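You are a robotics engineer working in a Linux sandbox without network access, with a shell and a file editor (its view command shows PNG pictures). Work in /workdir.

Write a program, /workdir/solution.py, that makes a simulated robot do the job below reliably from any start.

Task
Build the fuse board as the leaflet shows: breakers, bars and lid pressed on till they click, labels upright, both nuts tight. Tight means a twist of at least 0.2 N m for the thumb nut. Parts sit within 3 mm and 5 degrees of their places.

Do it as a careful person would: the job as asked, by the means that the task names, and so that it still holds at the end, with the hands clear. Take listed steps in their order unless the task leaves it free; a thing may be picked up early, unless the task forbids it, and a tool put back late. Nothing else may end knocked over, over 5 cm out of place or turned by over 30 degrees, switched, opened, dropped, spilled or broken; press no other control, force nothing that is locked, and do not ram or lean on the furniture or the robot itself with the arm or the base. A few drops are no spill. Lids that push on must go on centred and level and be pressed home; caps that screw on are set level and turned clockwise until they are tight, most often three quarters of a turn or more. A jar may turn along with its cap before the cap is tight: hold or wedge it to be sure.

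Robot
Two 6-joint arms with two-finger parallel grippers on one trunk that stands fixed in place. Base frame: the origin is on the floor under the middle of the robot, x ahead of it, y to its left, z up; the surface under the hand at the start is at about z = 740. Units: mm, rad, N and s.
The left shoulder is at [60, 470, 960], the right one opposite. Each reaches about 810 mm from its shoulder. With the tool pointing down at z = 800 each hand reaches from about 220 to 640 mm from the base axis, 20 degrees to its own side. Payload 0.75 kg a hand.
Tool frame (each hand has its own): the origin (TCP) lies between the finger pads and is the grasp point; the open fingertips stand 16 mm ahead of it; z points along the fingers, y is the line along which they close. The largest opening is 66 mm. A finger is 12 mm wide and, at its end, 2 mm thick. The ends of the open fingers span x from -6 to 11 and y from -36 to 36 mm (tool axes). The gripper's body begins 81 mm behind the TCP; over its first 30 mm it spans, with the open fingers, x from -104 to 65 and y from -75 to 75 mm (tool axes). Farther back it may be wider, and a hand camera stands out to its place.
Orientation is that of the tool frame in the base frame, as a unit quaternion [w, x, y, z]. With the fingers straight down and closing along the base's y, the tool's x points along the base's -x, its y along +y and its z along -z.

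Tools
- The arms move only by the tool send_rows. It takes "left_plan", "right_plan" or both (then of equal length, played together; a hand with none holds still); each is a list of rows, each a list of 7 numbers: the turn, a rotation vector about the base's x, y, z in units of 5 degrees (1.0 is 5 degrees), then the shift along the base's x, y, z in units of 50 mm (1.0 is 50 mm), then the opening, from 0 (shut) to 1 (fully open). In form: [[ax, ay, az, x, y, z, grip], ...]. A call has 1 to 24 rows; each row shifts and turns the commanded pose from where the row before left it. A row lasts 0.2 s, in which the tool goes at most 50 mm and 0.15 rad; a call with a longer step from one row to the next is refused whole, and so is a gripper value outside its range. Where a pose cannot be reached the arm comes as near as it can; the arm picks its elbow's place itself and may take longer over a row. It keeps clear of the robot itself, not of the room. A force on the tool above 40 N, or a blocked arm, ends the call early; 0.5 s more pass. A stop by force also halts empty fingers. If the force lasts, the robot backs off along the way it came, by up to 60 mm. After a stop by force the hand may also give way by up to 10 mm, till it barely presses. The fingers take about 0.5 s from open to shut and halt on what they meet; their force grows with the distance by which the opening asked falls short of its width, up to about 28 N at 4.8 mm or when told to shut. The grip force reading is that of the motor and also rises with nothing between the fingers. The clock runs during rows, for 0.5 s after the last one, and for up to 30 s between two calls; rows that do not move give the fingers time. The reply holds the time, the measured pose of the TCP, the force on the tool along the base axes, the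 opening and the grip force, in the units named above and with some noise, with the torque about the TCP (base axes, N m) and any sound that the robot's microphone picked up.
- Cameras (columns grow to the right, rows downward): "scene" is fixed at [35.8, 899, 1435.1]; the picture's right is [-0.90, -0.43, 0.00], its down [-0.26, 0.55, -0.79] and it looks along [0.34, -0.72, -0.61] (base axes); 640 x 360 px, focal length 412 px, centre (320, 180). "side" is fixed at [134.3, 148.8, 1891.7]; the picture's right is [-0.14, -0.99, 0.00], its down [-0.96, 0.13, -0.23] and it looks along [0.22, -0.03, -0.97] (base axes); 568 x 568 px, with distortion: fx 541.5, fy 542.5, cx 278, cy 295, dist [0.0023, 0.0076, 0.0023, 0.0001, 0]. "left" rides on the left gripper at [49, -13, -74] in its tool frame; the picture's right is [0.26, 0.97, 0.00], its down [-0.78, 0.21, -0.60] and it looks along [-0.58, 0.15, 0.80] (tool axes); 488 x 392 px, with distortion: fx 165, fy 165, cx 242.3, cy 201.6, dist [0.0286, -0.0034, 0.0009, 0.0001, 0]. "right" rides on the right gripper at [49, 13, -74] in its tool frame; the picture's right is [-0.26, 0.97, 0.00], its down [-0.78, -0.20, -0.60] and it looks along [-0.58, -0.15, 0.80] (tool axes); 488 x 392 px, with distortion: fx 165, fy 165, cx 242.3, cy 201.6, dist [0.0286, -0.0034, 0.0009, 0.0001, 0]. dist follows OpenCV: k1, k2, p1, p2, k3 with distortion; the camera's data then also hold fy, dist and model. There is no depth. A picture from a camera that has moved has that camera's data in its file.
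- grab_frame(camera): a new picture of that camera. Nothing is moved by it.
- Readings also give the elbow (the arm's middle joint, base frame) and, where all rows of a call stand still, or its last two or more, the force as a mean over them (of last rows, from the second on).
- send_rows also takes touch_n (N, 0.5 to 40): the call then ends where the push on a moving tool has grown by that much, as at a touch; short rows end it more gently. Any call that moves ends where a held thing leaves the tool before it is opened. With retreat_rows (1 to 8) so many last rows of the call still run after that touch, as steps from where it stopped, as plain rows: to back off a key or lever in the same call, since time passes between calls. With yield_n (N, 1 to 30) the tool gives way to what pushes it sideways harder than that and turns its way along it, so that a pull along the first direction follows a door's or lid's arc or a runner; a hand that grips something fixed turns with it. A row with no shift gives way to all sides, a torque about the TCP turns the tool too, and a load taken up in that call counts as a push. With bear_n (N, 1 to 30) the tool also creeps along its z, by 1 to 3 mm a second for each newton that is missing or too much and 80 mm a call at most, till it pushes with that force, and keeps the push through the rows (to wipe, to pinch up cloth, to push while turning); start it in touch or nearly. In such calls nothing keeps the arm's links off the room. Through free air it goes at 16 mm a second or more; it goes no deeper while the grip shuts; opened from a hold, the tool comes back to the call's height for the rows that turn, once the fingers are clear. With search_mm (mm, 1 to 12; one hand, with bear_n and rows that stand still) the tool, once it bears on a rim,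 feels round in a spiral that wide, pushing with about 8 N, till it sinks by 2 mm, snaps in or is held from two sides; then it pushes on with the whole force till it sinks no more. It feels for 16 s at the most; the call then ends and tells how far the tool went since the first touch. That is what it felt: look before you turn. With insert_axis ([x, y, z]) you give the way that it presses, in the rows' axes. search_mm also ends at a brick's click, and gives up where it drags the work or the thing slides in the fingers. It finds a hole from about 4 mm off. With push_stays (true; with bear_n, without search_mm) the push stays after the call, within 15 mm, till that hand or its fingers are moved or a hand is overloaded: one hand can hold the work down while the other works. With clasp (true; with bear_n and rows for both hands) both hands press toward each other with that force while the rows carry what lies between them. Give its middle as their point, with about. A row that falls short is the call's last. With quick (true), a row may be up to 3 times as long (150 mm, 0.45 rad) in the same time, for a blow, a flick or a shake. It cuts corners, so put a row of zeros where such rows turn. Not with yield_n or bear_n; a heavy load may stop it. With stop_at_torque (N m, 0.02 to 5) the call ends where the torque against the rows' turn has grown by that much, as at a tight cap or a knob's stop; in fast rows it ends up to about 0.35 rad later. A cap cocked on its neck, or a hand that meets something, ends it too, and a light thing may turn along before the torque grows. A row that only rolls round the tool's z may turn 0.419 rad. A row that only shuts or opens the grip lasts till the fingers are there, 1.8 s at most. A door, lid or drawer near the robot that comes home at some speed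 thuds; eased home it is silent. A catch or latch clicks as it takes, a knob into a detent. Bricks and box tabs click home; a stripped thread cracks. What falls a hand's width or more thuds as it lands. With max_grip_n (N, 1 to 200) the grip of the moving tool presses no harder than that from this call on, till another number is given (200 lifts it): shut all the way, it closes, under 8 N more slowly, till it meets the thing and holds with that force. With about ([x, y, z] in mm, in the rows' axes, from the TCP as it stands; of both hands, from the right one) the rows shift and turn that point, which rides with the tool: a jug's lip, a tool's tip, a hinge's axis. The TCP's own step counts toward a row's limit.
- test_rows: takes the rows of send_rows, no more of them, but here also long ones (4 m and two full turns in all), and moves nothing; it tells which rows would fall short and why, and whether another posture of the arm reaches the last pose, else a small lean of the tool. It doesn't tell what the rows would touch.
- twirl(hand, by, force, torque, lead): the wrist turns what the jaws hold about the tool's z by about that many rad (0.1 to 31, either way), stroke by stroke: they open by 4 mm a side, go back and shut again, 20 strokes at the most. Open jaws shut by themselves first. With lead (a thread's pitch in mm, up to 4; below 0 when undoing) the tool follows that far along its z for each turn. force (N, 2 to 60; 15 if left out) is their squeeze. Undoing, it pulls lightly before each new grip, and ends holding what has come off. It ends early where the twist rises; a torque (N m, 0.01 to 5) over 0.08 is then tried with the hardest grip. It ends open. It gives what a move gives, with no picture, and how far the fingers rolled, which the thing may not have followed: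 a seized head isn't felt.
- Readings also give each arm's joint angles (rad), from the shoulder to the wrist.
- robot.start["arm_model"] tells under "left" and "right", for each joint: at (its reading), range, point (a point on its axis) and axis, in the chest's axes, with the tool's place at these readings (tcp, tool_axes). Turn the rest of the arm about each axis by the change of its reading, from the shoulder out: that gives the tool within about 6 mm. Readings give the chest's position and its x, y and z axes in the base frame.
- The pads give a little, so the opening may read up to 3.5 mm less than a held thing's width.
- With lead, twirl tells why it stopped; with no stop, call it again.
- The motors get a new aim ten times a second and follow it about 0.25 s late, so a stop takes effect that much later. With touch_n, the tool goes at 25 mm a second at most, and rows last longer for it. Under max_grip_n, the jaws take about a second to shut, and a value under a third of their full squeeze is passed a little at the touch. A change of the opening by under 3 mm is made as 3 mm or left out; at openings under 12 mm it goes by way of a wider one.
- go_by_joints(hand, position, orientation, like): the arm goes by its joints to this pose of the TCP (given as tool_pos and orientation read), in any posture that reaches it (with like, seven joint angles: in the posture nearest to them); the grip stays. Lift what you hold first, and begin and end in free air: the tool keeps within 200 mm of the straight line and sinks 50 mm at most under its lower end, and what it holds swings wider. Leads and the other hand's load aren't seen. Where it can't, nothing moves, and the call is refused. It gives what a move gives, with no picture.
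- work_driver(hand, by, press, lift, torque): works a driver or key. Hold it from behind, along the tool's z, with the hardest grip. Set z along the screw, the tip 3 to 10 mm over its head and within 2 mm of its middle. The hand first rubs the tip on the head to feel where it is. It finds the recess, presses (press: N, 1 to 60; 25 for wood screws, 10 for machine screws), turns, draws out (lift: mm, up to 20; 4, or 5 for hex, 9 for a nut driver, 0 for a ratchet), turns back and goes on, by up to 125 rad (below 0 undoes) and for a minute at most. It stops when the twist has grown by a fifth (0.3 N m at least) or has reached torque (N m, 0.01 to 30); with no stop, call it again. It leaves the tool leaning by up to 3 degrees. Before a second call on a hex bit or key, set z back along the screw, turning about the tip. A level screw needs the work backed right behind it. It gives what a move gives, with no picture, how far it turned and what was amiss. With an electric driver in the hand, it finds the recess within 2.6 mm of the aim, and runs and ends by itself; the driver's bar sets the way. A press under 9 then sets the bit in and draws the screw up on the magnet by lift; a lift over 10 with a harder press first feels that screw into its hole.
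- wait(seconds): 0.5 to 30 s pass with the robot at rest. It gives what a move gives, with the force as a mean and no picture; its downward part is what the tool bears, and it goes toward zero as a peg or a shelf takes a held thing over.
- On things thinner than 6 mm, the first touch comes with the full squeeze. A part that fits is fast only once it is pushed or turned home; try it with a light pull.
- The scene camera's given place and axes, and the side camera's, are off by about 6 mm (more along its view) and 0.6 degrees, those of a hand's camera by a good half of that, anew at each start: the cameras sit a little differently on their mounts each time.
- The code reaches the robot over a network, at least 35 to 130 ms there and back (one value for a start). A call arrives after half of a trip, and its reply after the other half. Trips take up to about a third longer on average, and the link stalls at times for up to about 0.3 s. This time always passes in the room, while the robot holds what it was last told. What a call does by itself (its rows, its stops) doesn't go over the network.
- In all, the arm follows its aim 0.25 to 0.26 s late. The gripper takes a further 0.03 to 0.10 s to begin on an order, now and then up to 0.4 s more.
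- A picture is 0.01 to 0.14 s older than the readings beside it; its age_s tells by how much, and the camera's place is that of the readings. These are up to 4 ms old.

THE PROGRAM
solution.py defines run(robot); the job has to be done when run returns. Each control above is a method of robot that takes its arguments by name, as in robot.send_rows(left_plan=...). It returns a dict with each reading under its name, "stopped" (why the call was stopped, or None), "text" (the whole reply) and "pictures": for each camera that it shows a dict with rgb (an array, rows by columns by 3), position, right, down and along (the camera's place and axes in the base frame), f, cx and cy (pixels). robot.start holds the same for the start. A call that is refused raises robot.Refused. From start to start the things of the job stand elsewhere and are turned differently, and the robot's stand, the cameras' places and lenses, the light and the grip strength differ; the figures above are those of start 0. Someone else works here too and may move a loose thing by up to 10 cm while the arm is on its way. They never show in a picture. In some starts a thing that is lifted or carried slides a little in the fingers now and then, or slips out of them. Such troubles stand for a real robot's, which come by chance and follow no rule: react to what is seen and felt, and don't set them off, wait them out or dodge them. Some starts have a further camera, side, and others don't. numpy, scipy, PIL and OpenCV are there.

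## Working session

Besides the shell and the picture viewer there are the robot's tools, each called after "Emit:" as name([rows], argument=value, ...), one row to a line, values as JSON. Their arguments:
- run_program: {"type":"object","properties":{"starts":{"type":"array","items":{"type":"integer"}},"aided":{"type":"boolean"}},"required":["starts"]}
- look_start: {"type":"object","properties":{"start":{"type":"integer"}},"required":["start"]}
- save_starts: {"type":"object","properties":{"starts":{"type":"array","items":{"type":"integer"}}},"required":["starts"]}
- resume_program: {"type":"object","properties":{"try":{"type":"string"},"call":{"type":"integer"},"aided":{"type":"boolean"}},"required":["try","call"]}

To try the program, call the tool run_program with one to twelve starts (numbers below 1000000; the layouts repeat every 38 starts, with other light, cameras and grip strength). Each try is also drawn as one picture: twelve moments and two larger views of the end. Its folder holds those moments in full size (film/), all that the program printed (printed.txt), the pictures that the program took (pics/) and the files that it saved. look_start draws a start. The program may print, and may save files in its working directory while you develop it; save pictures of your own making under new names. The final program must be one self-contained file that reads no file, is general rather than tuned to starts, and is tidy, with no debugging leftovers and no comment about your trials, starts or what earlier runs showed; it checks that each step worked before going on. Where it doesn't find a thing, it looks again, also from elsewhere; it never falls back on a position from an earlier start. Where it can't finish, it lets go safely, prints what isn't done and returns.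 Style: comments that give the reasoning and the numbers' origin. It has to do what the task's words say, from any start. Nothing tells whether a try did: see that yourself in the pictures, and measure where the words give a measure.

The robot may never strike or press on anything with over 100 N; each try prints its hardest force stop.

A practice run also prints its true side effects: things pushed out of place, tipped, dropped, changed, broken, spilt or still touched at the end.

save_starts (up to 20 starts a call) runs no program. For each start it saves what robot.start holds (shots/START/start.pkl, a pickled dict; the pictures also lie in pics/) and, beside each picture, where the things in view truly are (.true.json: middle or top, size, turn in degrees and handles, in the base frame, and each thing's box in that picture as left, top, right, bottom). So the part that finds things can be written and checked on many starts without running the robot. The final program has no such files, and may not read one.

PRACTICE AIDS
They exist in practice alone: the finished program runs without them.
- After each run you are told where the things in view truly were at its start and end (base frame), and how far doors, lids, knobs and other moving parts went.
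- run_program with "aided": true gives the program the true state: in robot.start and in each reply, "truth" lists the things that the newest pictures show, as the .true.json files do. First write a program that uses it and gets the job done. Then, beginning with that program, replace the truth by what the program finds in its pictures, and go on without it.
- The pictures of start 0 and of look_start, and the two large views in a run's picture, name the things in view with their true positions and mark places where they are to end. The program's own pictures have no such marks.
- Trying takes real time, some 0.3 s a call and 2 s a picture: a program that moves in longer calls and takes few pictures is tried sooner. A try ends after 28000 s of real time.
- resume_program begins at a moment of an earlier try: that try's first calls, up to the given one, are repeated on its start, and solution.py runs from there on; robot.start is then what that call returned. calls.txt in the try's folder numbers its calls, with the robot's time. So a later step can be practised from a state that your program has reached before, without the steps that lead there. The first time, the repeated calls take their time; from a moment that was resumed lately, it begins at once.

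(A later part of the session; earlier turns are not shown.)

```bash
cd /workdir; grep -n -A40 "== nut" /tmp/mock1/out.txt | head -90 | cut -c1-200; cat dev/mock.py
```

```text
428: 465 == nut t 554 wall 203 wait 93 pics 90
429- 465  pick nut left cost 9 at [-127.8 -128.2    8.7] tilt 0 w 25 pad [ 0.   0.  10.5] lean 15 > 15 to [  0.  122.   69.4] True
430- 468    look l fixed 0.74 hand [-0.  0. -0.] nut 80/84 moved [-0.   0.1 -0. ][ 0.   0.  -0.4] 
431- 469     line err [-0.3 -0.3  0.1] 
432- 470     line err [-0.3 -0.2  0. ] 
433- 471     holds 25.199999999999903 0
434- 473    look l fixed 0.76 hand [0.1 0.1 0. ] nut 72/76 moved [0.3 0.1 0.4][-0.2  0.1  0. ]  part [ 0.3  0.1 35.4][-0.2  0.1  0. ]
435- 473     hold [ 0.2  0.1 -0.4][-0.1 -0.2 -0. ] 
436- 474     line err [ 0.1  0.2 -0. ]  part [ 0.1  0.3 19.6][-0.2  0.1  0.1]
437- 475    look l fixed 0.74 hand [-0.  -0.  -0.1] nut 73/76 moved [ 0.  -0.  -0.2][-0. -0. -0.]  part [ 0.1  0.2 19.4][-0.3  0.1  0. ]
438- 475     hold [-0.   0.   0.1][-0. -0.  0.] 
439- 476     line err [0.1 0.2 0. ]  part [ 0.1  0.2 15.6][-0.3  0.1  0.1]
440- 477     line err [0.1 0.2 6.5]  part [0.1 0.3 7.1][-0.3  0.   0.1]
441- 478     press 5 F [0, 0, 0] z 82.2  part [-2.3  1.9  0.5][0.  0.8 0.3]
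442- 481     line err [-0.  -0.1  0. ] 
443- 481   inserted False
444- 482    look l fixed 0.77 hand [ 0.  0. -0.] nut 79/90 moved [-0.1 -0.4  8.6][ 0.5 -0.1 -0.7] 
445- 482   lies_in True [-2.4  1.5  9.1][ 0.6  0.7 -0.4]
446- 482   screw
447- 485    look l fixed 0.78 hand [ 0.  -0.1  0. ] nut 59/97 moved [-1.6  1.1  2.2][-0.1  0.  -0. ] 
448- 486     line err [ 0.  0. -0.] 
449- 490     twist True 235 deg lean 7 err [-1.8  1.  -3.6] M [0 0 0] 24.79999999999991
450- 497     twist True 235 deg lean 7 err [ 0.1 -0.1 -0. ] M [0 0 0] 24.799999999999905
451- 504     twist True 235 deg lean 7 err [ 0.1 -0.1  0. ] M [0 0 0] 24.599999999999905
452- 511     twist True 235 deg lean 7 err [ 0.1 -0.1  0. ] M [0 0 0] 24.799999999999905
453- 514     line err [ 0.  -0.1  0.1] 
454- 515    look l fixed 0.63 hand [-0.   0.2  0.1] nut 84/91 moved [ 0.2  0.2 -3.4][-0.1 -0.1 -0.9] 
455- 517     line err [ 0. -0.  0.] 
456- 518     line err [-0.  0. -0.] 
457- 522     twist True 235 deg lean 7 err [ 0.1 -0.   0. ] M [0 0 0] 24.999999999999904
458- 529     twist True 235 deg lean 7 err [ 0.1 -0.   0. ] M [0 0 0] 25.199999999999903
459- 536     twist True 235 deg lean 7 err [ 0.1 -0.   0. ] M [0 0 0] 24.799999999999905
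460- 543     twist True 235 deg lean 7 err [ 0.1 -0.   0. ] M [0 0 0] 24.599999999999905
461- 546     line err [ 0.  -0.1  0. ] 
462- 547    look l fixed 0.62 hand [ 0. -0. -0.] nut 87/93 moved [ 0.   0.1 -0.5][-0.4 -0.   1. ] 
463- 549     line err [ 0. -0.  0.] 
464- 550     line err [-0.  0. -0.] 
465- 554     twist True 235 deg lean 7 err [ 0.1 -0.   0. ] M [0 0 0] 24.799999999999905
466- 561     twist True 235 deg lean 7 err [ 0.1 -0.   0. ] M [0 0 0] 24.999999999999904
467- 566     twist False 235 deg lean 7 err [ 1.4 -3.   0.2] M [0 0 0] 24.999999999999904
468- 568     line err [ 0. -0.  0.] 
--
475: 579 == nut t 741 wall 217 wait 102 pics 99
476- 579  pick nut right cost 9 at [ -81.4 -232.8    8.2] tilt 0 w 25 pad [ 0.   0.  10.5] lean 22 > 23 to [   0.  -122.    69.4] True
477- 582    look r fixed 0.79 hand [ 0. -0.  0.] nut 100/104 moved [ 0.1 -0.1 -0. ][-0.1  0.  -1.8] 
478- 583     line err [0. 0. 0.] 
479- 584     line err [-0.1  0.1 -0. ] 
480- 585     holds 24.999999999999904 0
481- 587    look r fixed 0.68 hand [ 0.   0.  -0.1] nut 73/81 moved [0.1 0.1 0.4][-0.4  0.3 -0.1]  part [ 0.2  0.1 35.5][-0.4  0.3 -0.1]
482- 587     hold [ 0.3  0.1 -0.4][ 0.  -0.5  0.1] 
483- 588     line err [-0.  0.  0.]  part [ 0.   0.1 19.6][-0.4  0.3 -0.1]
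484- 589    look r fixed 0.66 hand [-0. -0.  0.] nut 73/81 moved [ 0.1 -0.1  0.3][-0.3  0.2 -0. ]  part [ 0.1  0.  19.9][-0.7  0.5 -0.2]
485- 589     hold [ 0.1  0.1 -0.2][ 0.  -0.4  0.1] 
486- 590     line err [ 0. -0.  0.]  part [ 0.1  0.1 15.6][-0.7  0.5 -0.2]
487- 591     line err [-0.  0.  7.]  part [0.1 0.1 7.6][-0.7  0.5 -0.2]
488- 592     press 5 F [0, 0, 0] z 79.1  part [-2.4 -2.1 -1.6][-1.4  1.2 -0.1]
489- 595     line err [-0.   0.1  0. ] 
490- 595   inserted False
491- 596    look r fixed 0.70 hand [ 0.   0.  -0.1] nut 88/100 moved [-0.5  0.  11.2][0.  2.4 0.1] 
492- 596   lies_in False [-2.9 -2.   9.5][-1.4  3.6  0. ]
493- 596  pick nut right cost 10 at [  -2.8 -124.    79.9] tilt 4 w 25 pad [ 0.   0.  10.5] lean 26 > 30 to [   0.1 -122.    69.4] True
494- 599    look r fixed 0.71 hand [-0.  0.  0.] nut 91/94 moved [0.  0.  0.6][-0.1 -0.7 -2.6] 
495- 600     line err [-0.1 -0.1 -0. ] 
496- 601     line err [-0.3  0.5  0. ] 
497- 602     holds 25.199999999999903 0
498- 606    look r fixed 0.66 hand [-0. -0.  0.] nut 78/84 moved [0.1 0.  0.5][ 0.1  0.1 -0.5]  part [ 0.1  0.  35.6][ 0.2  0.1 -0.5]
499- 606     hold [ 0.3  0.1 -0.4][-0.2  0.2  0.5] 
500- 607     line err [0. 0. 0.]  part [ 0.  -0.  19.6][ 0.2  0.1 -0.5]
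501- 608    look r fixed 0.59 hand [-0.  0. -0.] nut 79/85 moved [ 0.   0.1 -0. ][ 0.4  0.1 -0.7]  part [ 0.   0.1 19.6][ 0.5  0.2 -1.2]
502- 608     hold [0. 0. 0.][-0.3  0.4  0.6] 
503- 609     line err [0. 0. 0.]  part [ 0.  -0.1 15.6][ 0.5  0.2 -1.2]
504- 610     line err [0.  0.  6.7]  part [ 0.  -0.1  7.3][ 0.5  0.2 -1.2]
505- 611     press 5 F [0, 0, 0] z 71.7  part [-4.4 -3.4 -8.5][-0.7  1.5 -1. ]
506- 614     line err [-0.3  0.4  0. ] 
507- 614   inserted False
508- 615    look r fixed 0.67 hand [ 0.  -0.1  0.1] nut 10/93 moved [-2.8 -1.2  0.1][ 1.1 -2.8 -0.4] 
509- 615 !! nut: the nut is not to be seen at its seat
510- 615   recover
511- 615   seek
512- 617    look r fixed 0.82 hand [-0.1  0.  -0.1]  
513- 619    look r fixed 0.84 hand [ 0.1 -0.  -0. ]  
514- 622    look r fixed 0.79 hand [-0.   0.1  0. ]  
515- 624    look r fixed 0.76 hand [-0. -0. -0.]  
"kinematic mock: python mock.py layout [faults]"
import sys,os;sys.path.insert(0,'/workdir/dev')
from h import *
import h,lib0
class Mock:
    class Refused(Exception): pass
    def __init__(s,n,faults):
        s.S=Scene(lib0.load(n));F=pickle.load(open(f'/workdir/dev/found{n}.pkl','rb'));s.S.base.local=F[-1][1];s.faults=faults;s.rng=np.random.default_rng(n)
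        for p,(k,T) in zip(s.S.parts,F): p.local,p.parent=T,s.S.bench;p.home=False;p.turn=0
        st=lib0.load(n);s.cam=st['pictures'];s.t=0;s.arm={}
        for k,hd in s.S.hands.items():
            a=s.arm[k]=Arm(type('r',(),{'start':st}),s.S,k);a.tool.offset=s.rng.normal(0,.015,6)
        s.start={**s.reply(),'pictures':{k:s.pic(k) for k in s.arm}}
    def reply(s,text='',stopped=None):
        r=dict(t=s.t,text=text,stopped=stopped)
        for k,a in s.arm.items(): T=a.tool.chain(a.tool.q)[0];r.update({k+'_tool_pos':T[:3,3],k+'_orientation':np.roll(Rotation.from_matrix(T[:3,:3]).as_quat(),1),k+'_joint angles':np.insert(a.tool.q,2,0),k+'_opening':a.hand.opening,k+'_contact_force':[0,0,0],k+'_wrist_torque':[0,0,0],k+'_grasp_force':0})
        return r
    def pic(s,k):
        hd=s.arm[k].hand;p=dict(s.cam[k]);C=hd.tool.chain(hd.tool.q)[0]@hd.drawn_mount
        p.update(position=C[:3,3],right=C[:3,0],down=C[:3,1],along=C[:3,2]);v=View(p,hd.mount,np.ones(3),hd.fingers())
        p['rgb']=(cv2.GaussianBlur(v.render(s.S.things,1)[3].astype(np.float32),(0,0),.6)+s.rng.normal(0,1,(392,488,3))).clip(0,255).astype(np.uint8);return p
    def grab_frame(s,camera): return {**s.reply(),'pictures':{camera:s.pic(camera)}}
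    def go_by_joints(s,hand,position,orientation,like):
        a=s.arm[hand];a.aim=np.delete(like,2);s.step(a);return s.reply()
    def seat_of(s,p):
        for k,T in SEATS:
            if k==p.kind and norm((p.middle-place(T,p.shape.middle))[:2])<3: return T
    def step(s,a):
        c=a.aim-a.sag(a.tool.q);before=a.tool.T;a.tool.q=np.clip(a.tool.q,c-FRICTION,c+FRICTION);p=a.hand.held;pen=0
        if p is None and a.hand.opening<3:
            for o in s.S.loose:
                if s.seat_of(o) is not None and norm((o.middle-place(a.tool.T,FINGERTIP))[:2])<12: p=o;pen=place(o.T,(0,0,NOSE_TOP if o.kind in MODULES else 2*o.shape.middle[2]))[2]-place(a.tool.T,FINGERTIP)[2]
        elif p:
            T=s.seat_of(p);low=place(p.T,p.shape.hull)[:,2].min()
            floor=-8 if T is None else T[2,3]+(max(7-p.turn/6.28,0) if p.kind=='nut' else 3*(FITS[p.kind].clicks and not p.home))
            pen=floor-low
            if T is None and low<0 and place(before@p.local,p.shape.hull)[:,2].min()>-1: pen=-low
            if T is not None and p.kind=='nut' and pen>-1: p.turn-=gap(before,a.tool.T)[5]
            if p.turn>7*6.28: p.turn=7*6.28;s.stop='the torque grew'
        if pen>0:
            T=shifted(a.tool.T,Z*pen)
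            if getattr(s,'touch',0) or pen>3:
                T=pose(T[:3,:3],np.r_[place(before,PADS)[:2]-(T[:3,:3]@PADS)[:2],T[2,3]]) if p.kind=='nut' else before
            a.tool.q=a.tool.joints(T)
            if pen>12 and FITS[p.kind].clicks and not p.home and s.seat_of(p) is not None: p.home=True;s.text='heard: snap';a.tool.q=a.tool.joints(shifted(a.tool.T,-Z*3))
        s.touch=pen>0
    def drop(s,a,wild=False):
        p=a.hand.held;T=s.seat_of(p);p.local,p.parent,a.hand.held=p.T,s.S.bench,None
        if wild: p.local=pose(rot(s.rng.normal(size=3)),(-170,s.rng.uniform(-300,300),20));T=None
        if T is None or p.T[2,3]>T[2,3]+12: p.local=Relief(s.S.fixed).settle(p.shape,RESTS[p.kind]+MISHAPS[p.kind]+SET_DOWN.get(p.kind,[])+(ON_BACK+ON_SIDE if p.kind in('grommet','nut','sleeve') else []),p.T[None])[0]
        else: p.local=pose(rot(Z*gap(np.eye(4),p.T)[5]),np.r_[T[:2,3],p.T[2,3] if p.kind=='nut' else T[2,3]])
    def send_rows(s,left_plan=None,right_plan=None,**k):
        a=s.arm['left' if left_plan else 'right'];s.text,s.stop='',None;rows=np.array(left_plan or right_plan)
        assert len(rows)<25 and norm(rows[:,3:6],axis=1).max()<=1 and norm(rows[:,:3],axis=1).max()*5*DEG<=.15 and 0<=rows[:,6].min()<=rows[:,6].max()<=1
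        for r in rows:
            a.aim=a.tool.solve(nudged(a.tool.chain(a.aim)[0],np.r_[r[3:6]*50,r[:3]*5*DEG]));s.step(a);s.t+=.2;want=r[6]*66
            if a.hand.held and want>a.hand.opening: s.drop(a)
            if not a.hand.held and want<a.hand.opening:
                for p in s.S.loose:
                    ys=np.arange(-a.hand.opening/2,a.hand.opening/2,.2);hit=ys[p.shape.outside(place(inv(p.T)@a.tool.T,PADS+np.outer(ys,Y)+X))<1.2]
                    if len(hit) and np.ptp(hit)>want+2.4: a.hand.held,a.hand.opening=p,np.ptp(hit)-2.4;p.local,p.parent=shifted(inv(a.tool.T)@p.T,-Y*(hit[0]+hit[-1])/2),a.tool
            if not a.hand.held: a.hand.opening=want
            if s.faults and a.hand.held and norm(r[3:6])>.5 and s.rng.random()<.012*s.faults: s.drop(a,True);s.stop='the held thing left the tool'
            if s.faults and not a.hand.held and norm(r[3:6])>.5 and s.rng.random()<.006*s.faults and h.J.in_hand and h.J.in_hand.local is not None:
                p=min(s.S.loose,key=lambda p:norm(p.middle-h.J.in_hand.middle));T=shifted(p.T,np.r_[s.rng.normal(0,30,2),0])
                if Room([t for t in s.S.things if t is not p]).headroom(place(T,p.shape.skin)*(1,1,0),0,5)==0: p.local=T;log('MOCK moved',p.kind,p.middle)
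            if s.stop: a.aim=a.tool.q.copy();break
        return s.reply(s.text,s.stop)
if __name__=='__main__':
    n=int(sys.argv[1]);d=f'/tmp/mock{n}';os.system(f'rm -rf {d}');os.makedirs(d);os.chdir(d)
    main(Mock(n,float(sys.argv[2]) if len(sys.argv)>2 else 0),int(sys.argv[3]) if len(sys.argv)>3 else 550)
```

```bash
cd /workdir; cat src/35_belief.py src/40_arm.py src/45_scene.py
```

```text
# ---------------------------------------------------------------- what is known, and how well

class Belief:
    """A Kalman filter over the corrections of frames. The frames hold the means; this holds their covariance."""

    def __init__(self):
        self.slots, self.P, self.moved = {}, np.zeros((0, 0)), np.zeros(0)

    def admit(self, frame, spread, pivot=None):
        """Takes a frame in, or forgets all that was known of it, and leaves it uncertain by spread."""
        if frame not in self.slots:
            self.slots[frame] = slice(len(self.P), len(self.P) + len(spread))
            self.P, self.moved = np.pad(self.P, (0, len(spread))), np.pad(self.moved, (0, len(spread)))
        slot = self.slots[frame]
        self.P[slot], self.P[:, slot] = 0, 0
        self.loosen(frame, spread, pivot)

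    def loosen(self, frame, spread, pivot=None):
        """Adds to a frame's doubt. It may have turned about its origin, or about a pivot in its parent's frame."""
        slot, root = self.slots[frame], np.diag(spread)
        if pivot is not None:
            root[:3, 3:] = np.cross(root[3:, 3:], frame.local[:3, 3] - pivot).T
        self.P[slot, slot] += root @ root.T

    def fade(self, frame, kept, spread):
        """Keeps only a share of what is known of each of a frame's numbers; the rest is drawn anew."""
        slot = self.slots[frame]
        self.P[slot] *= kept[:, None]
        self.P[:, slot] *= kept
        self.loosen(frame, spread * np.sqrt(1 - kept ** 2))

    def memory(self):
        return self.P.copy(), {frame: frame.mean for frame in self.slots}

    def recall(self, memory):
        self.P, self.moved[:] = memory[0].copy(), 0
        for frame, mean in memory[1].items():
            frame.mean = mean

    def twists(self, frame):
        """How each unknown moves a frame, through its own pose or those of its parents."""
        J = np.zeros((6, len(self.P)))
        while frame is not None:
            if frame in self.slots:
                J[:, self.slots[frame]] = frame.twists()
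            frame = frame.parent
        return J

    def doubt(self, frame, other, point):
        """The standard deviation in mm of a point on one frame, seen from another."""
        J = self.twists(frame) - self.twists(other)
        J = J[:3] + np.cross(J[3:].T, point).T
        return np.sqrt(np.trace(J @ self.P @ J.T))

    def apply(self, step):
        for frame, slot in self.slots.items():
            if frame.local is not None:
                frame.correct(step[slot])
        self.moved += step

    def lead(self, frame, other, T):
        """Starts the next fit with frame at pose T relative to other, by the likeliest corrections."""
        for _ in range(3):
            J, p = self.twists(frame) - self.twists(other), frame.T[:3, 3]
            J[:3] += np.cross(J[3:].T, p).T
            slack = np.diag(spreads(0.3, 0.1) ** 2)
            self.apply(self.P @ J.T @ np.linalg.solve(J @ self.P @ J.T + slack, gap(frame.T, other.T @ T)))

    def seek(self, view, things, sought, step, tries=1500):
        """A coarse search for things that move as one, over all the poses that their doubt allows."""
        edges, frame = Edges(view, things, sought), sought[0]
        if edges.sure.sum() < 25:
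            return 0
        J, back = self.twists(frame) - self.twists(view.camera), inv(view.T)
        J[:3] += np.cross(J[3:].T, view.T[:3, 3]).T
        J = np.kron(np.eye(2), back[:3, :3]) @ J
        root = np.linalg.cholesky(J @ self.P @ J.T + 1e-10 * np.eye(6))
        leaders, width = np.zeros((1, 6)), np.median(self.widths(edges, 60))
        for k in range(6):
            parents = leaders[np.arange(tries // 3 if k else tries) % len(leaders)]
            draws = np.vstack([leaders, parents + step * dice.normal(size=parents.shape)])
            moves = pose(rot(draws @ root[3:].T), draws @ root[:3].T)
            marks = edges.contrast(moves, np.clip(width * step / 5, 1.2, 7)) - 0.003 * dot(draws, draws)
            leaders, step = draws[np.argsort(-marks)[:24 >> k // 2]], step * (0.55 if k else 0.35)
        self.lead(frame, view.camera, moves[marks.argmax()] @ back @ frame.T)
        return marks.max()

    def fit(self, views, things, sought, widest=10.0, rounds=3):
        """Corrects all frames till the edges of the sought things lie on those in the views. Returns the edges."""
        eye, H = np.eye(len(self.P)), np.zeros_like(self.P)
        for k in range(rounds):
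            if k in (0, rounds - 1):
                edges = [Edges(view, things, sought) for view in views]
            # The search is as wide as a point's place is in doubt, and narrows to 1.7 px in the last round.
            widths = [1.7 * (self.widths(e, widest) / 1.7) ** (1 - k / (rounds - 1)) for e in edges]
            for e, width in zip(edges, widths):
                e.match(width)
            for _ in range(3):
                H, b = np.zeros_like(self.P), np.zeros(len(self.P))
                for e, width in zip(edges, widths):
                    self.gather(e, width, H, b)
                self.apply(np.linalg.solve(eye + self.P @ H, self.P @ (b + H @ self.moved)) - self.moved)
        self.P = np.linalg.solve(eye + self.P @ H, self.P)
        self.P = (self.P + self.P.T) / 2
        self.moved[:] = 0
        return edges

    def widths(self, edges, widest):
        edges.target = edges.aim()[1]
        J, camera = edges.errors()[1], self.twists(edges.view.camera)
        variance = np.zeros(len(J))
        for index in np.unique(edges.who):
            D, mine = self.twists(edges.cast[index]) - camera, edges.who == index
            variance[mine] = dot(J[mine] @ (D @ self.P @ D.T), J[mine])
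        return np.clip(2 * np.sqrt(variance + 0.6), 1.7, widest)

    def gather(self, edges, width, H, b):
        """Adds one picture's share to the normal equations, thing by thing."""
        (error, J), camera = edges.errors(), self.twists(edges.view.camera)
        # Neighbouring points err alike, so each counts as if good to 0.7 px; far matches count ever less.
        weight = edges.weight / 0.7 ** 2 / (1 + (error / (0.5 * width)) ** 2) ** 2
        for index in np.unique(edges.who):
            thing, mine = edges.cast[index], edges.who == index
            D = self.twists(thing) - camera
            info, push = J[mine].T @ (J[mine] * weight[mine, None]), -J[mine].T @ (weight * error)[mine]
            # Light and the shapes' faults bias a thing's edges as a whole, by about 0.15 mm.
            bias = np.diag([0.15] * 3 + [0.15 / thing.shape.radius] * 3)
            bias[:3, 3:] = np.cross(thing.middle, bias[3:, 3:]).T
            damp = np.linalg.inv(np.eye(6) + info @ bias @ bias.T)
            H += D.T @ (damp @ info) @ D
            b += D.T @ (damp @ push)


# ---------------------------------------------------------------- the arms

# Links (mm) as robot.start["arm_model"] gives them: the elbow is 300 along and 60 off the upper arm.
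SHOULDER, ELBOW, FOREARM, HAND = np.array([60, 470, 960.]), np.array([60, 0, 300.]), 300, 199.7
TOOL_AXES = np.array([[0, 0, 1.], [0, 1, 0], [-1, 0, 0]])
# The joints' ranges less a margin. The elbow is straight at 0.2 rad and the wrist at 0, where neither steers.
LOWEST = np.array([-1.2, -1.6, 0.42, -2.2, 0.22, -2.95])
HIGHEST = np.array([1.9, 1.19, 2.75, 2.2, 2.1, 2.95])
OPEN = 66
# The middle of what the pads hold, in the tool's frame: near the fingertips, which meet first.
PADS, FINGERTIP = np.array([2, 0, 10.]), np.array([2.6, 0, 15.75])
# Beyond its lasting offset, a joint lies about this far (rad) off its reading: an encoder's step.
WANDER = 0.0015


def spin(axis, angle):
    """Matrices of turns about x, y or z (0, 1, 2)."""
    R = np.zeros(np.shape(angle) + (3, 3))
    a, b = (axis + 1) % 3, (axis + 2) % 3
    R[..., axis, axis] = 1
    R[..., a, a] = R[..., b, b] = np.cos(angle)
    R[..., b, a] = np.sin(angle)
    R[..., a, b] = -R[..., b, a]
    return R


class Tool(Frame):
    """The true pose of a hand. Each joint lies off its reading by a lasting offset and by a smaller part, its
    wander, which changes as the arm moves; the pictures correct both."""

    def __init__(self, side, base):
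        self.side, self.parent = side, base
        self.shoulder = SHOULDER * (1, -side, 1)
        self.q, self.offset, self.wander = np.zeros((3, 6))
        self.known = None, None

    def chain(self, q):
        """The tool's pose in the base frame at joint angles q, the joints' axes and a point on each."""
        s, q = self.side, np.moveaxis(q, -1, 0)
        swivel = spin(2, s * q[0])
        upper = swivel @ spin(1, q[1])
        fore = upper @ spin(1, q[2] - np.pi / 2)
        rolled = fore @ spin(0, s * q[3])
        hand = rolled @ spin(1, q[4])
        elbow = self.shoulder + upper @ ELBOW
        wrist = elbow + fore[..., 0] * FOREARM
        T = pose(hand @ spin(0, s * q[5]) @ TOOL_AXES, wrist + hand[..., 0] * HAND)
        axes = s * swivel[..., 2], swivel[..., 1], swivel[..., 1], s * fore[..., 0], rolled[..., 1], s * hand[..., 0]
        return T, axes, (self.shoulder, self.shoulder, elbow, wrist, wrist, wrist)

    def solve(self, T):
        """Joint angles, elbow up, for poses in the base frame. Out of reach the elbow comes out straight."""
        s, upper = self.side, norm(ELBOW)
        wrist = T[..., :3, 3] - HAND * T[..., :3, 2] - self.shoulder
        far, yaw = norm(wrist, axis=-1), np.arctan2(wrist[..., 1], wrist[..., 0])
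        rise = np.arcsin(wrist[..., 2] / far)
        near_angle = np.arccos(np.clip((upper ** 2 + far ** 2 - FOREARM ** 2) / (2 * upper * far), -1, 1))
        far_angle = np.arccos(np.clip((FOREARM ** 2 + far ** 2 - upper ** 2) / (2 * FOREARM * far), -1, 1))
        lean, pitch = np.pi / 2 - rise - near_angle - np.arctan2(ELBOW[0], ELBOW[2]), far_angle - rise
        M = (spin(2, yaw) @ spin(1, pitch)).swapaxes(-1, -2) @ T[..., :3, :3] @ TOOL_AXES.T
        return np.stack([s * yaw, lean, pitch + np.pi / 2 - lean, s * np.arctan2(M[..., 1, 0], -M[..., 2, 0]),
                         np.arccos(np.clip(M[..., 0, 0], -1, 1)), s * np.arctan2(M[..., 0, 1], M[..., 0, 2])], -1)

    @property
    def local(self):
        q = self.q + self.offset + self.wander
        if self.known[0] != q.tobytes():
            self.known = q.tobytes(), self.chain(q)
        return self.known[1][0]

    def correct(self, step):
        self.offset, self.wander = self.offset + step[:6], self.wander + step[6:]

    @property
    def mean(self):
        return self.offset, self.wander

    @mean.setter
    def mean(self, value):
        self.offset, self.wander = value

    def twists(self):
        _, axes, points = self.chain(self.q + self.offset + self.wander)
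        axes = np.array(axes) @ self.parent.T[:3, :3].T
        return np.tile(np.c_[np.cross(place(self.parent.T, np.array(points)), axes), axes].T, 2)

    def at(self, q):
        """Where the hand truly is when its joints read q."""
        return self.parent.T @ self.chain(q + self.offset + self.wander)[0]

    def joints(self, T):
        """What the joints must read for the hand to be truly at T."""
        return self.solve(inv(self.parent.T) @ T) - self.offset - self.wander

    def margin(self, q):
        """How far, in rad, readings q are from the nearest limit; below zero they are beyond it."""
        true = q + self.offset + self.wander
        # A nearly straight wrist has to roll far for a small move, so its margin counts half.
        return np.minimum((np.minimum(q, true) - LOWEST) * (1, 1, 1, 1, 0.5, 1), HIGHEST - q).min(-1)

    def slack(self, T, rise=0):
        """The margin at many poses and straight above them, where it may be a little less."""
        wrists = T[:, :3, 3] - HAND * T[:, :3, 2] - place(self.parent.T, self.shoulder)
        slack, near = np.full(len(T), -1.0), np.flatnonzero(norm(wrists, axis=1) < norm(ELBOW) + FOREARM + 10)
        low, high = self.joints(T[near]), self.joints(shifted(T[near], Z * rise))
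        slack[near] = np.minimum(self.margin(low), self.margin(high) + 0.05) - (np.abs(high - low).max(1) > 1.2)
        return slack


def read_pose(reply, name):
    w, x, y, z = reply[name + '_orientation']
    return pose(Rotation.from_quat([x, y, z, w]).as_matrix(), reply[name + '_tool_pos'])


def read_joints(reply, name):
    """The six joints that move; the third of the seven readings is a dummy."""
    return np.delete(np.array(reply[name + '_joint angles'], float), 2)


# ---------------------------------------------------------------- the scene

def first_gain(picture):
    """A guess at the gains that take out a camera's colour cast: the palest things in view are white."""
    pixels = np.asarray(picture['rgb'], float)[::3, ::3].reshape(-1, 3)
    pale = pixels.min(1)
    return RGB[COLOUR['white']] / np.median(pixels[pale >= np.percentile(pale, 96)], 0)


class Hand:
    """What is known of one hand: its pose, the place of its camera, its opening and what it holds."""

    def __init__(self, name, scene, start):
        self.name, self.tool = name, Tool(1 if name == 'right' else -1, scene.base)
        self.drawn_mount = inv(read_pose(start, name)) @ camera_pose(start['pictures'][name])
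        self.mount = Frame(self.drawn_mount, self.tool)
        self.opening, self.held, self.gain, self.pictures, self.seen_at = OPEN, None, None, 0, np.zeros(6)
        # The joints read 1 to 3 degrees off; the camera sits some 3 mm and 0.3 degrees off its drawn place.
        scene.belief.admit(self.tool, np.repeat([2 * DEG, WANDER], 6))
        scene.belief.admit(self.mount, spreads((3, 2, 4), 0.35))

    def fingers(self):
        """Both blades, then the coarser parts of the gripper, which only serve to mask what they hide."""
        sides = [(side, pose(p=Y * side * self.opening / 2)) for side in (1, -1)]
        return ([Thing(('blade', side), T, self.tool, plain=False) for side, T in sides]
                + [Thing(('knuckle', side), T, self.tool, plain=False) for side, T in sides]
                + [Thing('palm', np.eye(4), self.tool, plain=False)])


class Part(Thing):
    """A part of the board. Its pose is None while it isn't found. It remembers the grasps that failed on it."""

    def __init__(self, kind):
        super().__init__(kind)
        self.seat, self.last, self.failed = None, None, []

    def lose(self):
        self.last, self.local = self.last if self.local is None else self.middle, None


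class Scene:
    """All things in the mat's frame, whose origin lies under the middle of the housing."""

    def __init__(self, start):
        self.belief, self.bench = Belief(), Frame(np.eye(4))
        # The housing stands within the left arm's reach, on a level table whose top is at z = 740.
        self.base = Frame(pose(p=(-560, -90, -748)))
        self.belief.admit(self.base, spreads((45, 65, 3), (0.1, 0.1, 0.5)))
        self.mat, self.table, self.housing = (Thing(k, np.eye(4), self.bench) for k in ('mat', 'table', 'housing'))
        self.belief.admit(self.housing, spreads((1, 1, 0.1), (0.02, 0.02, 0.2)))
        self.fixed, self.parts = [self.mat, self.table, self.housing], [Part(kind) for kind, _ in SEATS]
        # The leaflet stands behind the housing. It is only kept clear of, as is the robot's own trunk.
        self.hazards = [Thing('leaflet', pose(p=(165, -25, 0)), self.bench), Thing('trunk', np.eye(4), self.base)]
        self.hands = {name: Hand(name, self, start) for name in ('left', 'right')}

    @property
    def things(self):
        return self.fixed + [part for part in self.parts if part.local is not None]

    @property
    def loose(self):
        return [part for part in self.parts if part.local is not None and part.parent is self.bench]

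    @property
    def lost(self):
        return [part for part in self.parts if part.local is None]

    @property
    def built(self):
        return self.fixed + [part for part in self.parts if part.seat is not None]

    def share(self, edges):
        """How much of the fixed things' edges was found; where little of them shows, it counts as a half."""
        shown, matched = sum(edges.agreement(thing) for thing in self.fixed)
        return (matched + 40) / (shown + 80)

    def distrust(self, hand):
        self.belief.loosen(hand.tool, np.repeat([0.7 * DEG, 0], 6))
        self.belief.loosen(hand.mount, spreads(0.5, 0.1))
        self.belief.loosen(self.base, spreads((4, 4, 1), (0.03, 0.03, 0.2)))

    def register(self, view):
        """Finds the mat and the housing in a picture whose camera is still much in doubt. Tells how well."""
        belief, found = self.belief, []
        before = belief.memory()
        for attempt in range(12):
            belief.recall(before)
            # The cover passes for the housing in a blurred picture, so the search starts from several places.
            if attempt:
                belief.apply(dice.multivariate_normal(belief.moved, belief.P, check_valid='ignore'))
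            for step in (0.8, 0.25):
                belief.seek(view, self.things, self.fixed, step)
            found.append((self.share(belief.fit([view], self.things, self.fixed, 4)[0]), belief.memory()))
            if found[-1][0] > 0.56:
                break
        share, after = max(found, key=lambda entry: entry[0])
        belief.recall(after if share > 0.42 else before)
        return share

    def see(self, hand, picture):
        """Corrects the hand and all things that its picture shows. Returns the edges that were sought."""
        belief, tool = self.belief, hand.tool
        tool.q = tool.solve(camera_pose(picture) @ inv(hand.drawn_mount))
        kept = 0.9 * np.exp(-norm(tool.q - hand.seen_at) / 0.5)
        belief.fade(tool, np.repeat([1, kept], 6), WANDER)
        tool.wander, hand.seen_at = tool.wander * kept, tool.q
        view = View(picture, hand.mount, first_gain(picture) if hand.gain is None else hand.gain, hand.fingers())
        sought = self.things
        if hand.pictures == 0:
            belief.seek(view, [], view.riders[:2], 1.2)
            belief.fit([view], [], view.riders[:2], 3)
        if hand.pictures < 4 and hand.held is None:
            sought += view.riders[:2]
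        if belief.doubt(hand.mount, self.bench, place(view.T, Z * 200)) > 6:
            self.register(view)
        before = belief.memory()
        edges = belief.fit([view], self.things, sought)[0]
        if self.share(edges) < 0.3:
            # The mat and the housing aren't where they should be: what is known of this arm may be wrong.
            after, share = belief.memory(), self.share(edges)
            belief.recall(before)
            self.distrust(hand)
            if self.register(view) > share + 0.15:
                edges = belief.fit([view], self.things, sought)[0]
            else:
                belief.recall(after)
        if hand.pictures < 4:
            hand.gain = self.true_gain(view)
            view.balance(hand.gain)
        if hand.pictures < 2:
            # The first pictures are taken from afar, where a wrong edge is easily matched.
            self.distrust(hand)
        hand.pictures += 1
        return edges

    def true_gain(self, view):
        """The gains that give the mat its known colour, averaged with those of the pictures before."""
        grid, _, colour, tones = view.render(self.things, 8)
        mat = colour == COLOUR['mat']
        if mat.sum() < 100:
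            return view.gain
        return np.sqrt(view.gain * np.median(tones[mat] / (view.read(grid, view.raw)[mat] + 0.5), 0))
```

```bash
cd /workdir; cat src/30_sight.py; cat dev/ed.py dev/lg.sh dev/ovs.py dev/mk.py
```

```text
# ---------------------------------------------------------------- pictures

class Frame:
    """A pose that is fixed to a parent's, or to the housing's if it has none."""

    def __init__(self, local=None, parent=None):
        self.local, self.parent = local, parent

    @property
    def T(self):
        return self.local if self.parent is None else self.parent.T @ self.local

    @property
    def mean(self):
        """All that a correction changes."""
        return self.local

    @mean.setter
    def mean(self, value):
        self.local = value

    def correct(self, step):
        self.local = nudged(self.local, step)

    def twists(self):
        """How each number of a correction moves this frame: the shift at the origin and the turn, by columns."""
        axes = np.eye(3) if self.parent is None else self.parent.T[:3, :3]
        return np.block([[axes, np.cross(self.T[:3, 3], axes.T).T], [np.zeros((3, 3)), axes]])


class Thing(Frame):
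    """A frame with a shape. It is plain if that shape is exact, so that edges which pass behind it are of use."""

    def __init__(self, kind, local=None, parent=None, plain=True):
        super().__init__(local, parent)
        self.kind, self.shape, self.plain = kind, SHAPES[kind], plain

    @property
    def middle(self):
        return place(self.T, self.shape.middle)


def camera_pose(picture):
    """Where a picture's camera is said to be in the base frame, with x to the right, y down and z along."""
    axes = np.array([picture['right'], picture['down'], picture['along']], float).T
    return pose(Rotation.from_matrix(axes).as_matrix(), picture['position'])


class View:
    """One picture, with the frame of its camera and the things that only this picture shows: the fingers."""

    def __init__(self, picture, camera, gain, riders=()):
        self.raw = np.asarray(picture['rgb'], np.uint8)
        self.height, self.width = self.raw.shape[:2]
        self.camera, self.riders = camera, list(riders)
        self.f = np.array([picture['f'], picture.get('fy', picture['f'])], float)
        self.centre = np.array([picture['cx'], picture['cy']], float)
        self.dist = np.array(picture.get('dist', np.zeros(5)), float)
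        self.balance(gain)

    @property
    def T(self):
        return self.camera.T

    def balance(self, gain):
        self.gain = np.asarray(gain, np.float32)
        self.image = cv2.GaussianBlur(self.raw * self.gain, (0, 0), 0.6)

    def freeze(self):
        """Pins the camera and its riders where they are now, so that the picture stays of use later."""
        self.camera = Frame(self.T)
        self.riders = [Thing(rider.kind, rider.T, plain=False) for rider in self.riders]

    def pixels(self, points):
        """Pixels of points in the camera's frame; those far out of view stay out of it."""
        xy = points[..., :2] / np.maximum(points[..., 2:], 1e-3)
        x, y = xy[..., 0], xy[..., 1]
        k1, k2, p1, p2, k3 = self.dist.tolist()
        xx, yy = np.minimum(x * x, 4.5), np.minimum(y * y, 4.5)
        r2 = np.minimum(xx + yy, 4.5)
        radial = 1 + r2 * (k1 + r2 * (k2 + r2 * k3))
        skew = 2 * np.clip(x * y, -2.25, 2.25)
        (fx, fy), (cx, cy) = self.f.tolist(), self.centre.tolist()
        return np.stack([(x * radial + p1 * skew + p2 * (r2 + 2 * xx)) * fx + cx,
                         (y * radial + p2 * skew + p1 * (r2 + 2 * yy)) * fy + cy], -1)

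    def project(self, points):
        return self.pixels(place(inv(self.T), points))

    def slopes(self, pixels):
        """The rays through pixels, as x / z and y / z."""
        K = np.array([[self.f[0], 0, self.centre[0]], [0, self.f[1], self.centre[1]], [0, 0, 1]])
        return cv2.undistortPoints(np.asarray(pixels, float).reshape(-1, 1, 2), K, self.dist)[:, 0]

    def shows(self, pixels, margin=3):
        u, v = pixels[..., 0], pixels[..., 1]
        return (u >= margin) & (v >= margin) & (u <= self.width - 1 - margin) & (v <= self.height - 1 - margin)

    def read(self, pixels, image=None):
        """Interpolated values at an array (rows, columns, 2) of pixels."""
        return cv2.remap(self.image if image is None else image, pixels.astype(np.float32), None,
                         cv2.INTER_LINEAR, borderMode=cv2.BORDER_REPLICATE)

    def cast_of(self, things):
        """(thing, pose in the camera's frame) for the riders and for those things whose place is known."""
        back = inv(self.T)
        return [(thing, back @ thing.T) for thing in [*things, *self.riders] if thing.local is not None]

    def render(self, things, stride):
        """Pixels of a grid, and the depth, colour and shaded tone that the things should have there."""
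        grid = np.stack(np.meshgrid(np.arange(0, self.width, stride), np.arange(0, self.height, stride)), -1)
        depth, _, colour, normal = trace(self.cast_of(things), self.slopes(grid))
        shape = grid.shape[:2]
        return grid, depth.reshape(shape), colour.reshape(shape), self.tones(colour, normal).reshape(*shape, 3)

    def tones(self, colour, normal):
        """Light comes from above: an upright face has about 0.55 of the brightness of a level one."""
        return RGB[colour] * (0.55 + 0.45 * np.clip(normal @ self.T[2, :3], -0.3, 1))[..., None]


def trace(cast, slopes):
    """Depth, index in the cast (-1 for none), colour and normal of what each ray meets first."""
    slopes = slopes.astype(np.float32)
    rays = np.c_[slopes, np.ones(len(slopes), np.float32)]
    depth = np.full(len(rays), np.inf, np.float32)
    who, colour = np.full(len(rays), -1), np.zeros(len(rays), int)
    normal = np.zeros((len(rays), 3), np.float32)
    for index, (thing, T) in enumerate(cast):
        shape = thing.shape
        corners = place(T, shape.boxes)
        flat = corners[..., :2] / np.maximum(corners[..., 2:], 0.1)
        low, high = flat.min(1), flat.max(1)
        ahead = corners[..., 2] > 0.1
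        # A piece that reaches behind the camera may show anywhere, one wholly behind it nowhere.
        low[~ahead.all(1)], high[~ahead.all(1)] = -9, 9
        low[~ahead.any(1)], high[~ahead.any(1)] = 9, -9
        near = np.flatnonzero(((slopes > low.min(0)) & (slopes < high.max(0))).all(1))
        x, y = slopes[near, :1], slopes[near, 1:]
        ray, piece = np.nonzero((x > low[:, 0]) & (x < high[:, 0]) & (y > low[:, 1]) & (y < high[:, 1]))
        ray = near[ray]
        normals = shape.planes[..., :3] @ T[:3, :3].T.astype(np.float32)
        offsets = normals @ T[:3, 3].astype(np.float32) - shape.planes[..., 3]
        for group, faces in ((shape.count[piece] <= 6, 6), (shape.count[piece] > 6, MOST_FACES)):
            r, p = ray[group], piece[group]
            if not len(r):
                continue
            rate = np.einsum('kfi,ki->kf', normals[p, :faces], rays[r])
            reach = offsets[p, :faces] / np.where(np.abs(rate) < 1e-9, 1e-9, rate)
            entry = np.where(rate < 0, reach, -np.inf)
            face, enter = entry.argmax(1), entry.max(1)
            hits = np.flatnonzero((enter < np.where(rate >= 0, reach, np.inf).min(1)) & (enter > 0)
                                  & (enter < depth[r]))
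            hits = hits[np.argsort(-enter[hits])]       # the nearest hit is written last
            r, p = r[hits], p[hits]
            depth[r], who[r], colour[r], normal[r] = enter[hits], index, shape.colour[p], normals[p, face[hits]]
    return depth, who, colour, normal


class Edges:
    """The points on the edges of the sought things that a view should show, and the step in colour at each."""

    def __init__(self, view, things, sought):
        self.view = view
        cast = view.cast_of(things)
        self.cast, self.poses = zip(*cast)
        found = [(np.zeros(0, int), np.zeros(0, int), np.zeros((0, 3)), np.zeros((0, 3)), np.zeros(0))]
        for index, (thing, T) in enumerate(cast):
            if thing not in sought:
                continue
            shape = thing.shape
            points, eye = place(T, shape.points), inv(T)[:3, 3] - shape.points
            front1, front2 = dot(shape.n1, eye) > 0, dot(shape.n2, eye) > 0
            along = shape.along @ T[:3, :3].T
            run = (along[:, :2] - points[:, :2] * along[:, 2:] / np.maximum(points[:, 2:], 1))
            span = norm(run, axis=1) * shape.lengths * view.f[0] / np.maximum(points[:, 2], 1)
            # Points closer than 2.5 px tell the same, so they are thinned, evenly by the golden ratio.
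            spaced = np.arange(len(span)) * 0.618034 % 1 < span / 2.5
            keep = np.flatnonzero(np.where(shape.smooth, front1 != front2, front1 | front2 | shape.hollow)
                                  & spaced & (points[:, 2] > 8) & view.shows(view.pixels(points)))
            found.append((np.full(len(keep), index), keep, points[keep], along[keep], span[keep]))
        who, sample, points, along, span = (np.concatenate(column) for column in zip(*found))
        slopes = points[:, :2] / points[:, 2:]
        across = unit(along[:, :2] - slopes * along[:, 2:])[:, ::-1] * (-1, 1)
        aside = across * 1.0 / view.f[0]
        depth, met, colour, normal = (a.reshape(3, len(who), *a.shape[1:]) for a in
                                      trace(cast, np.vstack([slopes, slopes - aside, slopes + aside])))
        tones = view.tones(colour[1:], normal[1:])
        step = tones[1] - tones[0]
        plain = np.array([t.plain for t in self.cast] + [True])[met[1:]]
        hidden = np.minimum(depth[1], depth[2]) < points[:, 2] * 0.85
        crease = (dot(normal[1], normal[2]) < 0.8) | (np.abs(np.minimum(depth[1], 9e3) - depth[2]) > 6)
        # What lies behind all known things may have any colour, but is at least brighter than a black one.
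        sure = (norm(step, axis=1) > 28) & ((met[1:] >= 0).all(0) | (colour[1:] == COLOUR['black']).any(0))
        sure &= (colour[1:] != COLOUR['mirror']).all(0)
        keep = ((depth[0] > points[:, 2] - 0.6) & ((met[1] == who) | (met[2] == who)) & (sure | crease)
                & (plain | (met[1:] == who)).all(0) & ~hidden)
        self.who, self.sample = who[keep], sample[keep]
        self.expected = np.where(sure[:, None], unit(step), 0)[keep]
        self.sure = sure[keep]
        same = colour[1] == colour[2]
        self.trust = (np.where(same, np.where(sure, 0.5, 0.2), 1.0) * np.where(sure | same, 1, 0.4))[keep]
        self.local, self.heading = np.zeros((2, len(self.who), 3))
        for index in np.unique(self.who):
            mine, shape = self.who == index, self.cast[index].shape
            self.local[mine], self.heading[mine] = shape.points[self.sample[mine]], shape.along[self.sample[mine]]

    def now(self):
        """The points and their edges' directions in the camera's frame, at the present poses."""
        back = inv(self.view.T)
        self.poses = [T if thing.local is None else back @ thing.T for thing, T in zip(self.cast, self.poses)]
        T = np.array(self.poses)[self.who]
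        return (np.einsum('kij,kj->ki', T[:, :3, :3], self.local) + T[:, :3, 3],
                np.einsum('kij,kj->ki', T[:, :3, :3], self.heading))

    def aim(self):
        """Where the points should show, and the directions along and across their edges there."""
        points, along = self.now()
        start = self.view.pixels(points)
        tangent = unit(self.view.pixels(points + along * 0.2) - start)
        self.across = tangent[:, ::-1] * (-1, 1)
        return points, start, tangent

    def match(self, spread):
        """Looks across each edge, about spread px far, for the strongest near step of the right colour."""
        view = self.view
        _, start, tangent = self.aim()
        self.target, self.weight = start, np.zeros(len(start))
        if not len(start):
            return
        spread = np.broadcast_to(spread, len(start))[:, None]
        reach = np.ceil(1.3 * spread.max())
        offsets = np.arange(-reach - 1, reach + 1.1, 0.5)
        line = start[:, None] + offsets[:, None] * self.across[:, None]
        profile = sum(view.read(line + tangent[:, None] * k) for k in (-1.2, 0, 1.2)) / 3
        change = profile[:, 2:] - profile[:, :-2]
        size = np.sqrt(dot(change, change))
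        towards = dot(change, self.expected[:, None])
        strength = np.where(self.sure[:, None], towards * np.clip(towards / (size + 1e-6), 0, 1) ** 2, size)
        # Steps count relative to the brightness, so that a dark edge can stand beside a bright one.
        level = np.sqrt(profile[:, 1:-1] @ np.full(3, 1 / 3) + 20) / 11
        middle, offsets = strength[:, 1:-1], offsets[2:-2]
        peak = ((middle >= strength[:, :-2]) & (middle > strength[:, 2:]) & view.shows(line[:, 2:-2], 1)
                & (np.abs(offsets) <= 1.4 * spread))
        merit = np.sqrt(np.clip(middle / level[:, 1:-1], 0, 30)) * np.exp(-0.5 * (offsets / spread) ** 2)
        best = np.where(peak, merit, 0).argmax(1)
        k = np.arange(len(best))
        left, top, right = strength[k, best], strength[k, best + 1], strength[k, best + 2]
        shift = offsets[best] + 0.25 * np.clip((left - right) / np.minimum(left - 2 * top + right, -1e-6), -1, 1)
        self.target = start + shift[:, None] * self.across
        # Grain makes steps of up to about 3 grey levels a pixel; from 10 on an edge is beyond doubt.
        self.weight = self.trust * peak[k, best] * np.clip((top / level[k, best + 1] - 3) / 7, 0, 1)

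    def errors(self):
        """Each point's distance in px from its match, and how a twist of its thing changes that."""
        points, T = self.now()[0], self.view.T
        pull = self.across * self.view.f
        pull = np.c_[pull, -dot(pull, points[:, :2]) / points[:, 2]] / points[:, 2:] @ T[:3, :3].T
        return (dot(self.view.pixels(points) - self.target, self.across),
                np.c_[pull, np.cross(place(T, points), pull)])

    def agreement(self, thing):
        """How much edge of a thing should show, and how much of it is found within about a pixel."""
        if not len(self.who) or thing not in self.cast or thing.local is None:
            return np.zeros(2)
        mine = self.who == self.cast.index(thing)
        return np.array([self.trust[mine].sum(),
                         self.weight[mine] @ np.exp(-0.5 * (self.errors()[0][mine] / 0.8) ** 2)])

    def contrast(self, moves, blur):
        """For each move of all points in the camera's frame: how well their steps show in the blurred picture."""
        view, points = self.view, self.aim()[0]
        some = np.flatnonzero(self.sure)
        some = some[::len(some) // 260 + 1]
        soft = cv2.GaussianBlur(view.image, (0, 0), blur)
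        pixels, aside = view.pixels(place(moves, points[some]).astype(np.float32)), self.across[some] * blur
        change = view.read(pixels + aside, soft) - view.read(pixels - aside, soft)
        towards = dot(change, self.expected[some])
        clear = np.tanh(towards / 50) * (towards ** 2 / (dot(change, change) + 1))
        return (clear * view.shows(pixels)) @ self.trust[some] / max(self.trust[some].sum(), 1e-6)


def sub(f,a,b):
    f='/workdir/src/'+f if '/' not in f else f
    s=open(f).read(); assert s.count(a)==1,(f,a,s.count(a)); open(f,'w').write(s.replace(a,b))
def cut(f,a,b,new):
    f='/workdir/src/'+f if '/' not in f else f
    s=open(f).read(); assert s.count(a)==1,(f,a,s.count(a));i=s.index(a);j=len(s) if b is None else s.index(b,i); open(f,'w').write(s[:i]+new+s[j:])
#!/bin/bash
# lg.sh run from to [width]
sed "s/, 'stops so far[^']*'//; s/'stops so far[^']*',* *//" /workdir/runs/$1/out.txt | grep -v '>> \[\]' | awk -v a=$2 -v b=$3 '$1>=a && $1<=b' | sed 's/  */ /g; s/\[ /[/g; s/ \]/]/g; s/(the readings are.*//' | cut -c1-${4:-170}
"ovs.py run n1,n2.. [x0 y0 x1 y1] : sheet of overlays"
import sys,cv2,vw
r=sys.argv[1];ns=sys.argv[2].split(',');b=[int(a) for a in sys.argv[3:7]] or [0,0,976,784];w=b[2]-b[0]
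cols=3 if len(ns)>4 else 2 if len(ns)>1 else 1
vw.sheet([cv2.imread('/workdir/runs/%s/ov/%04d.jpg'%(r,int(n)))[b[1]:b[3],b[0]:b[2],::-1] for n in ns],'a',cols,min(1470/cols/w,2.5),ns)
import glob,sys,types
def source(upto='99'):
    return ''.join(open(f).read() for f in sorted(glob.glob('/workdir/src/*.py')) if f.split('/')[-1][:2]<=upto)
def load(upto='99'):
    import types;m=types.ModuleType("sol");sys.modules["sol"]=m;g=m.__dict__
    for f in sorted(glob.glob('/workdir/src/*.py')):
        if f.split('/')[-1][:2]<=upto: exec(compile(open(f).read(),f,'exec'),g)
    return {k:v for k,v in g.items() if not k.startswith("__")}
```

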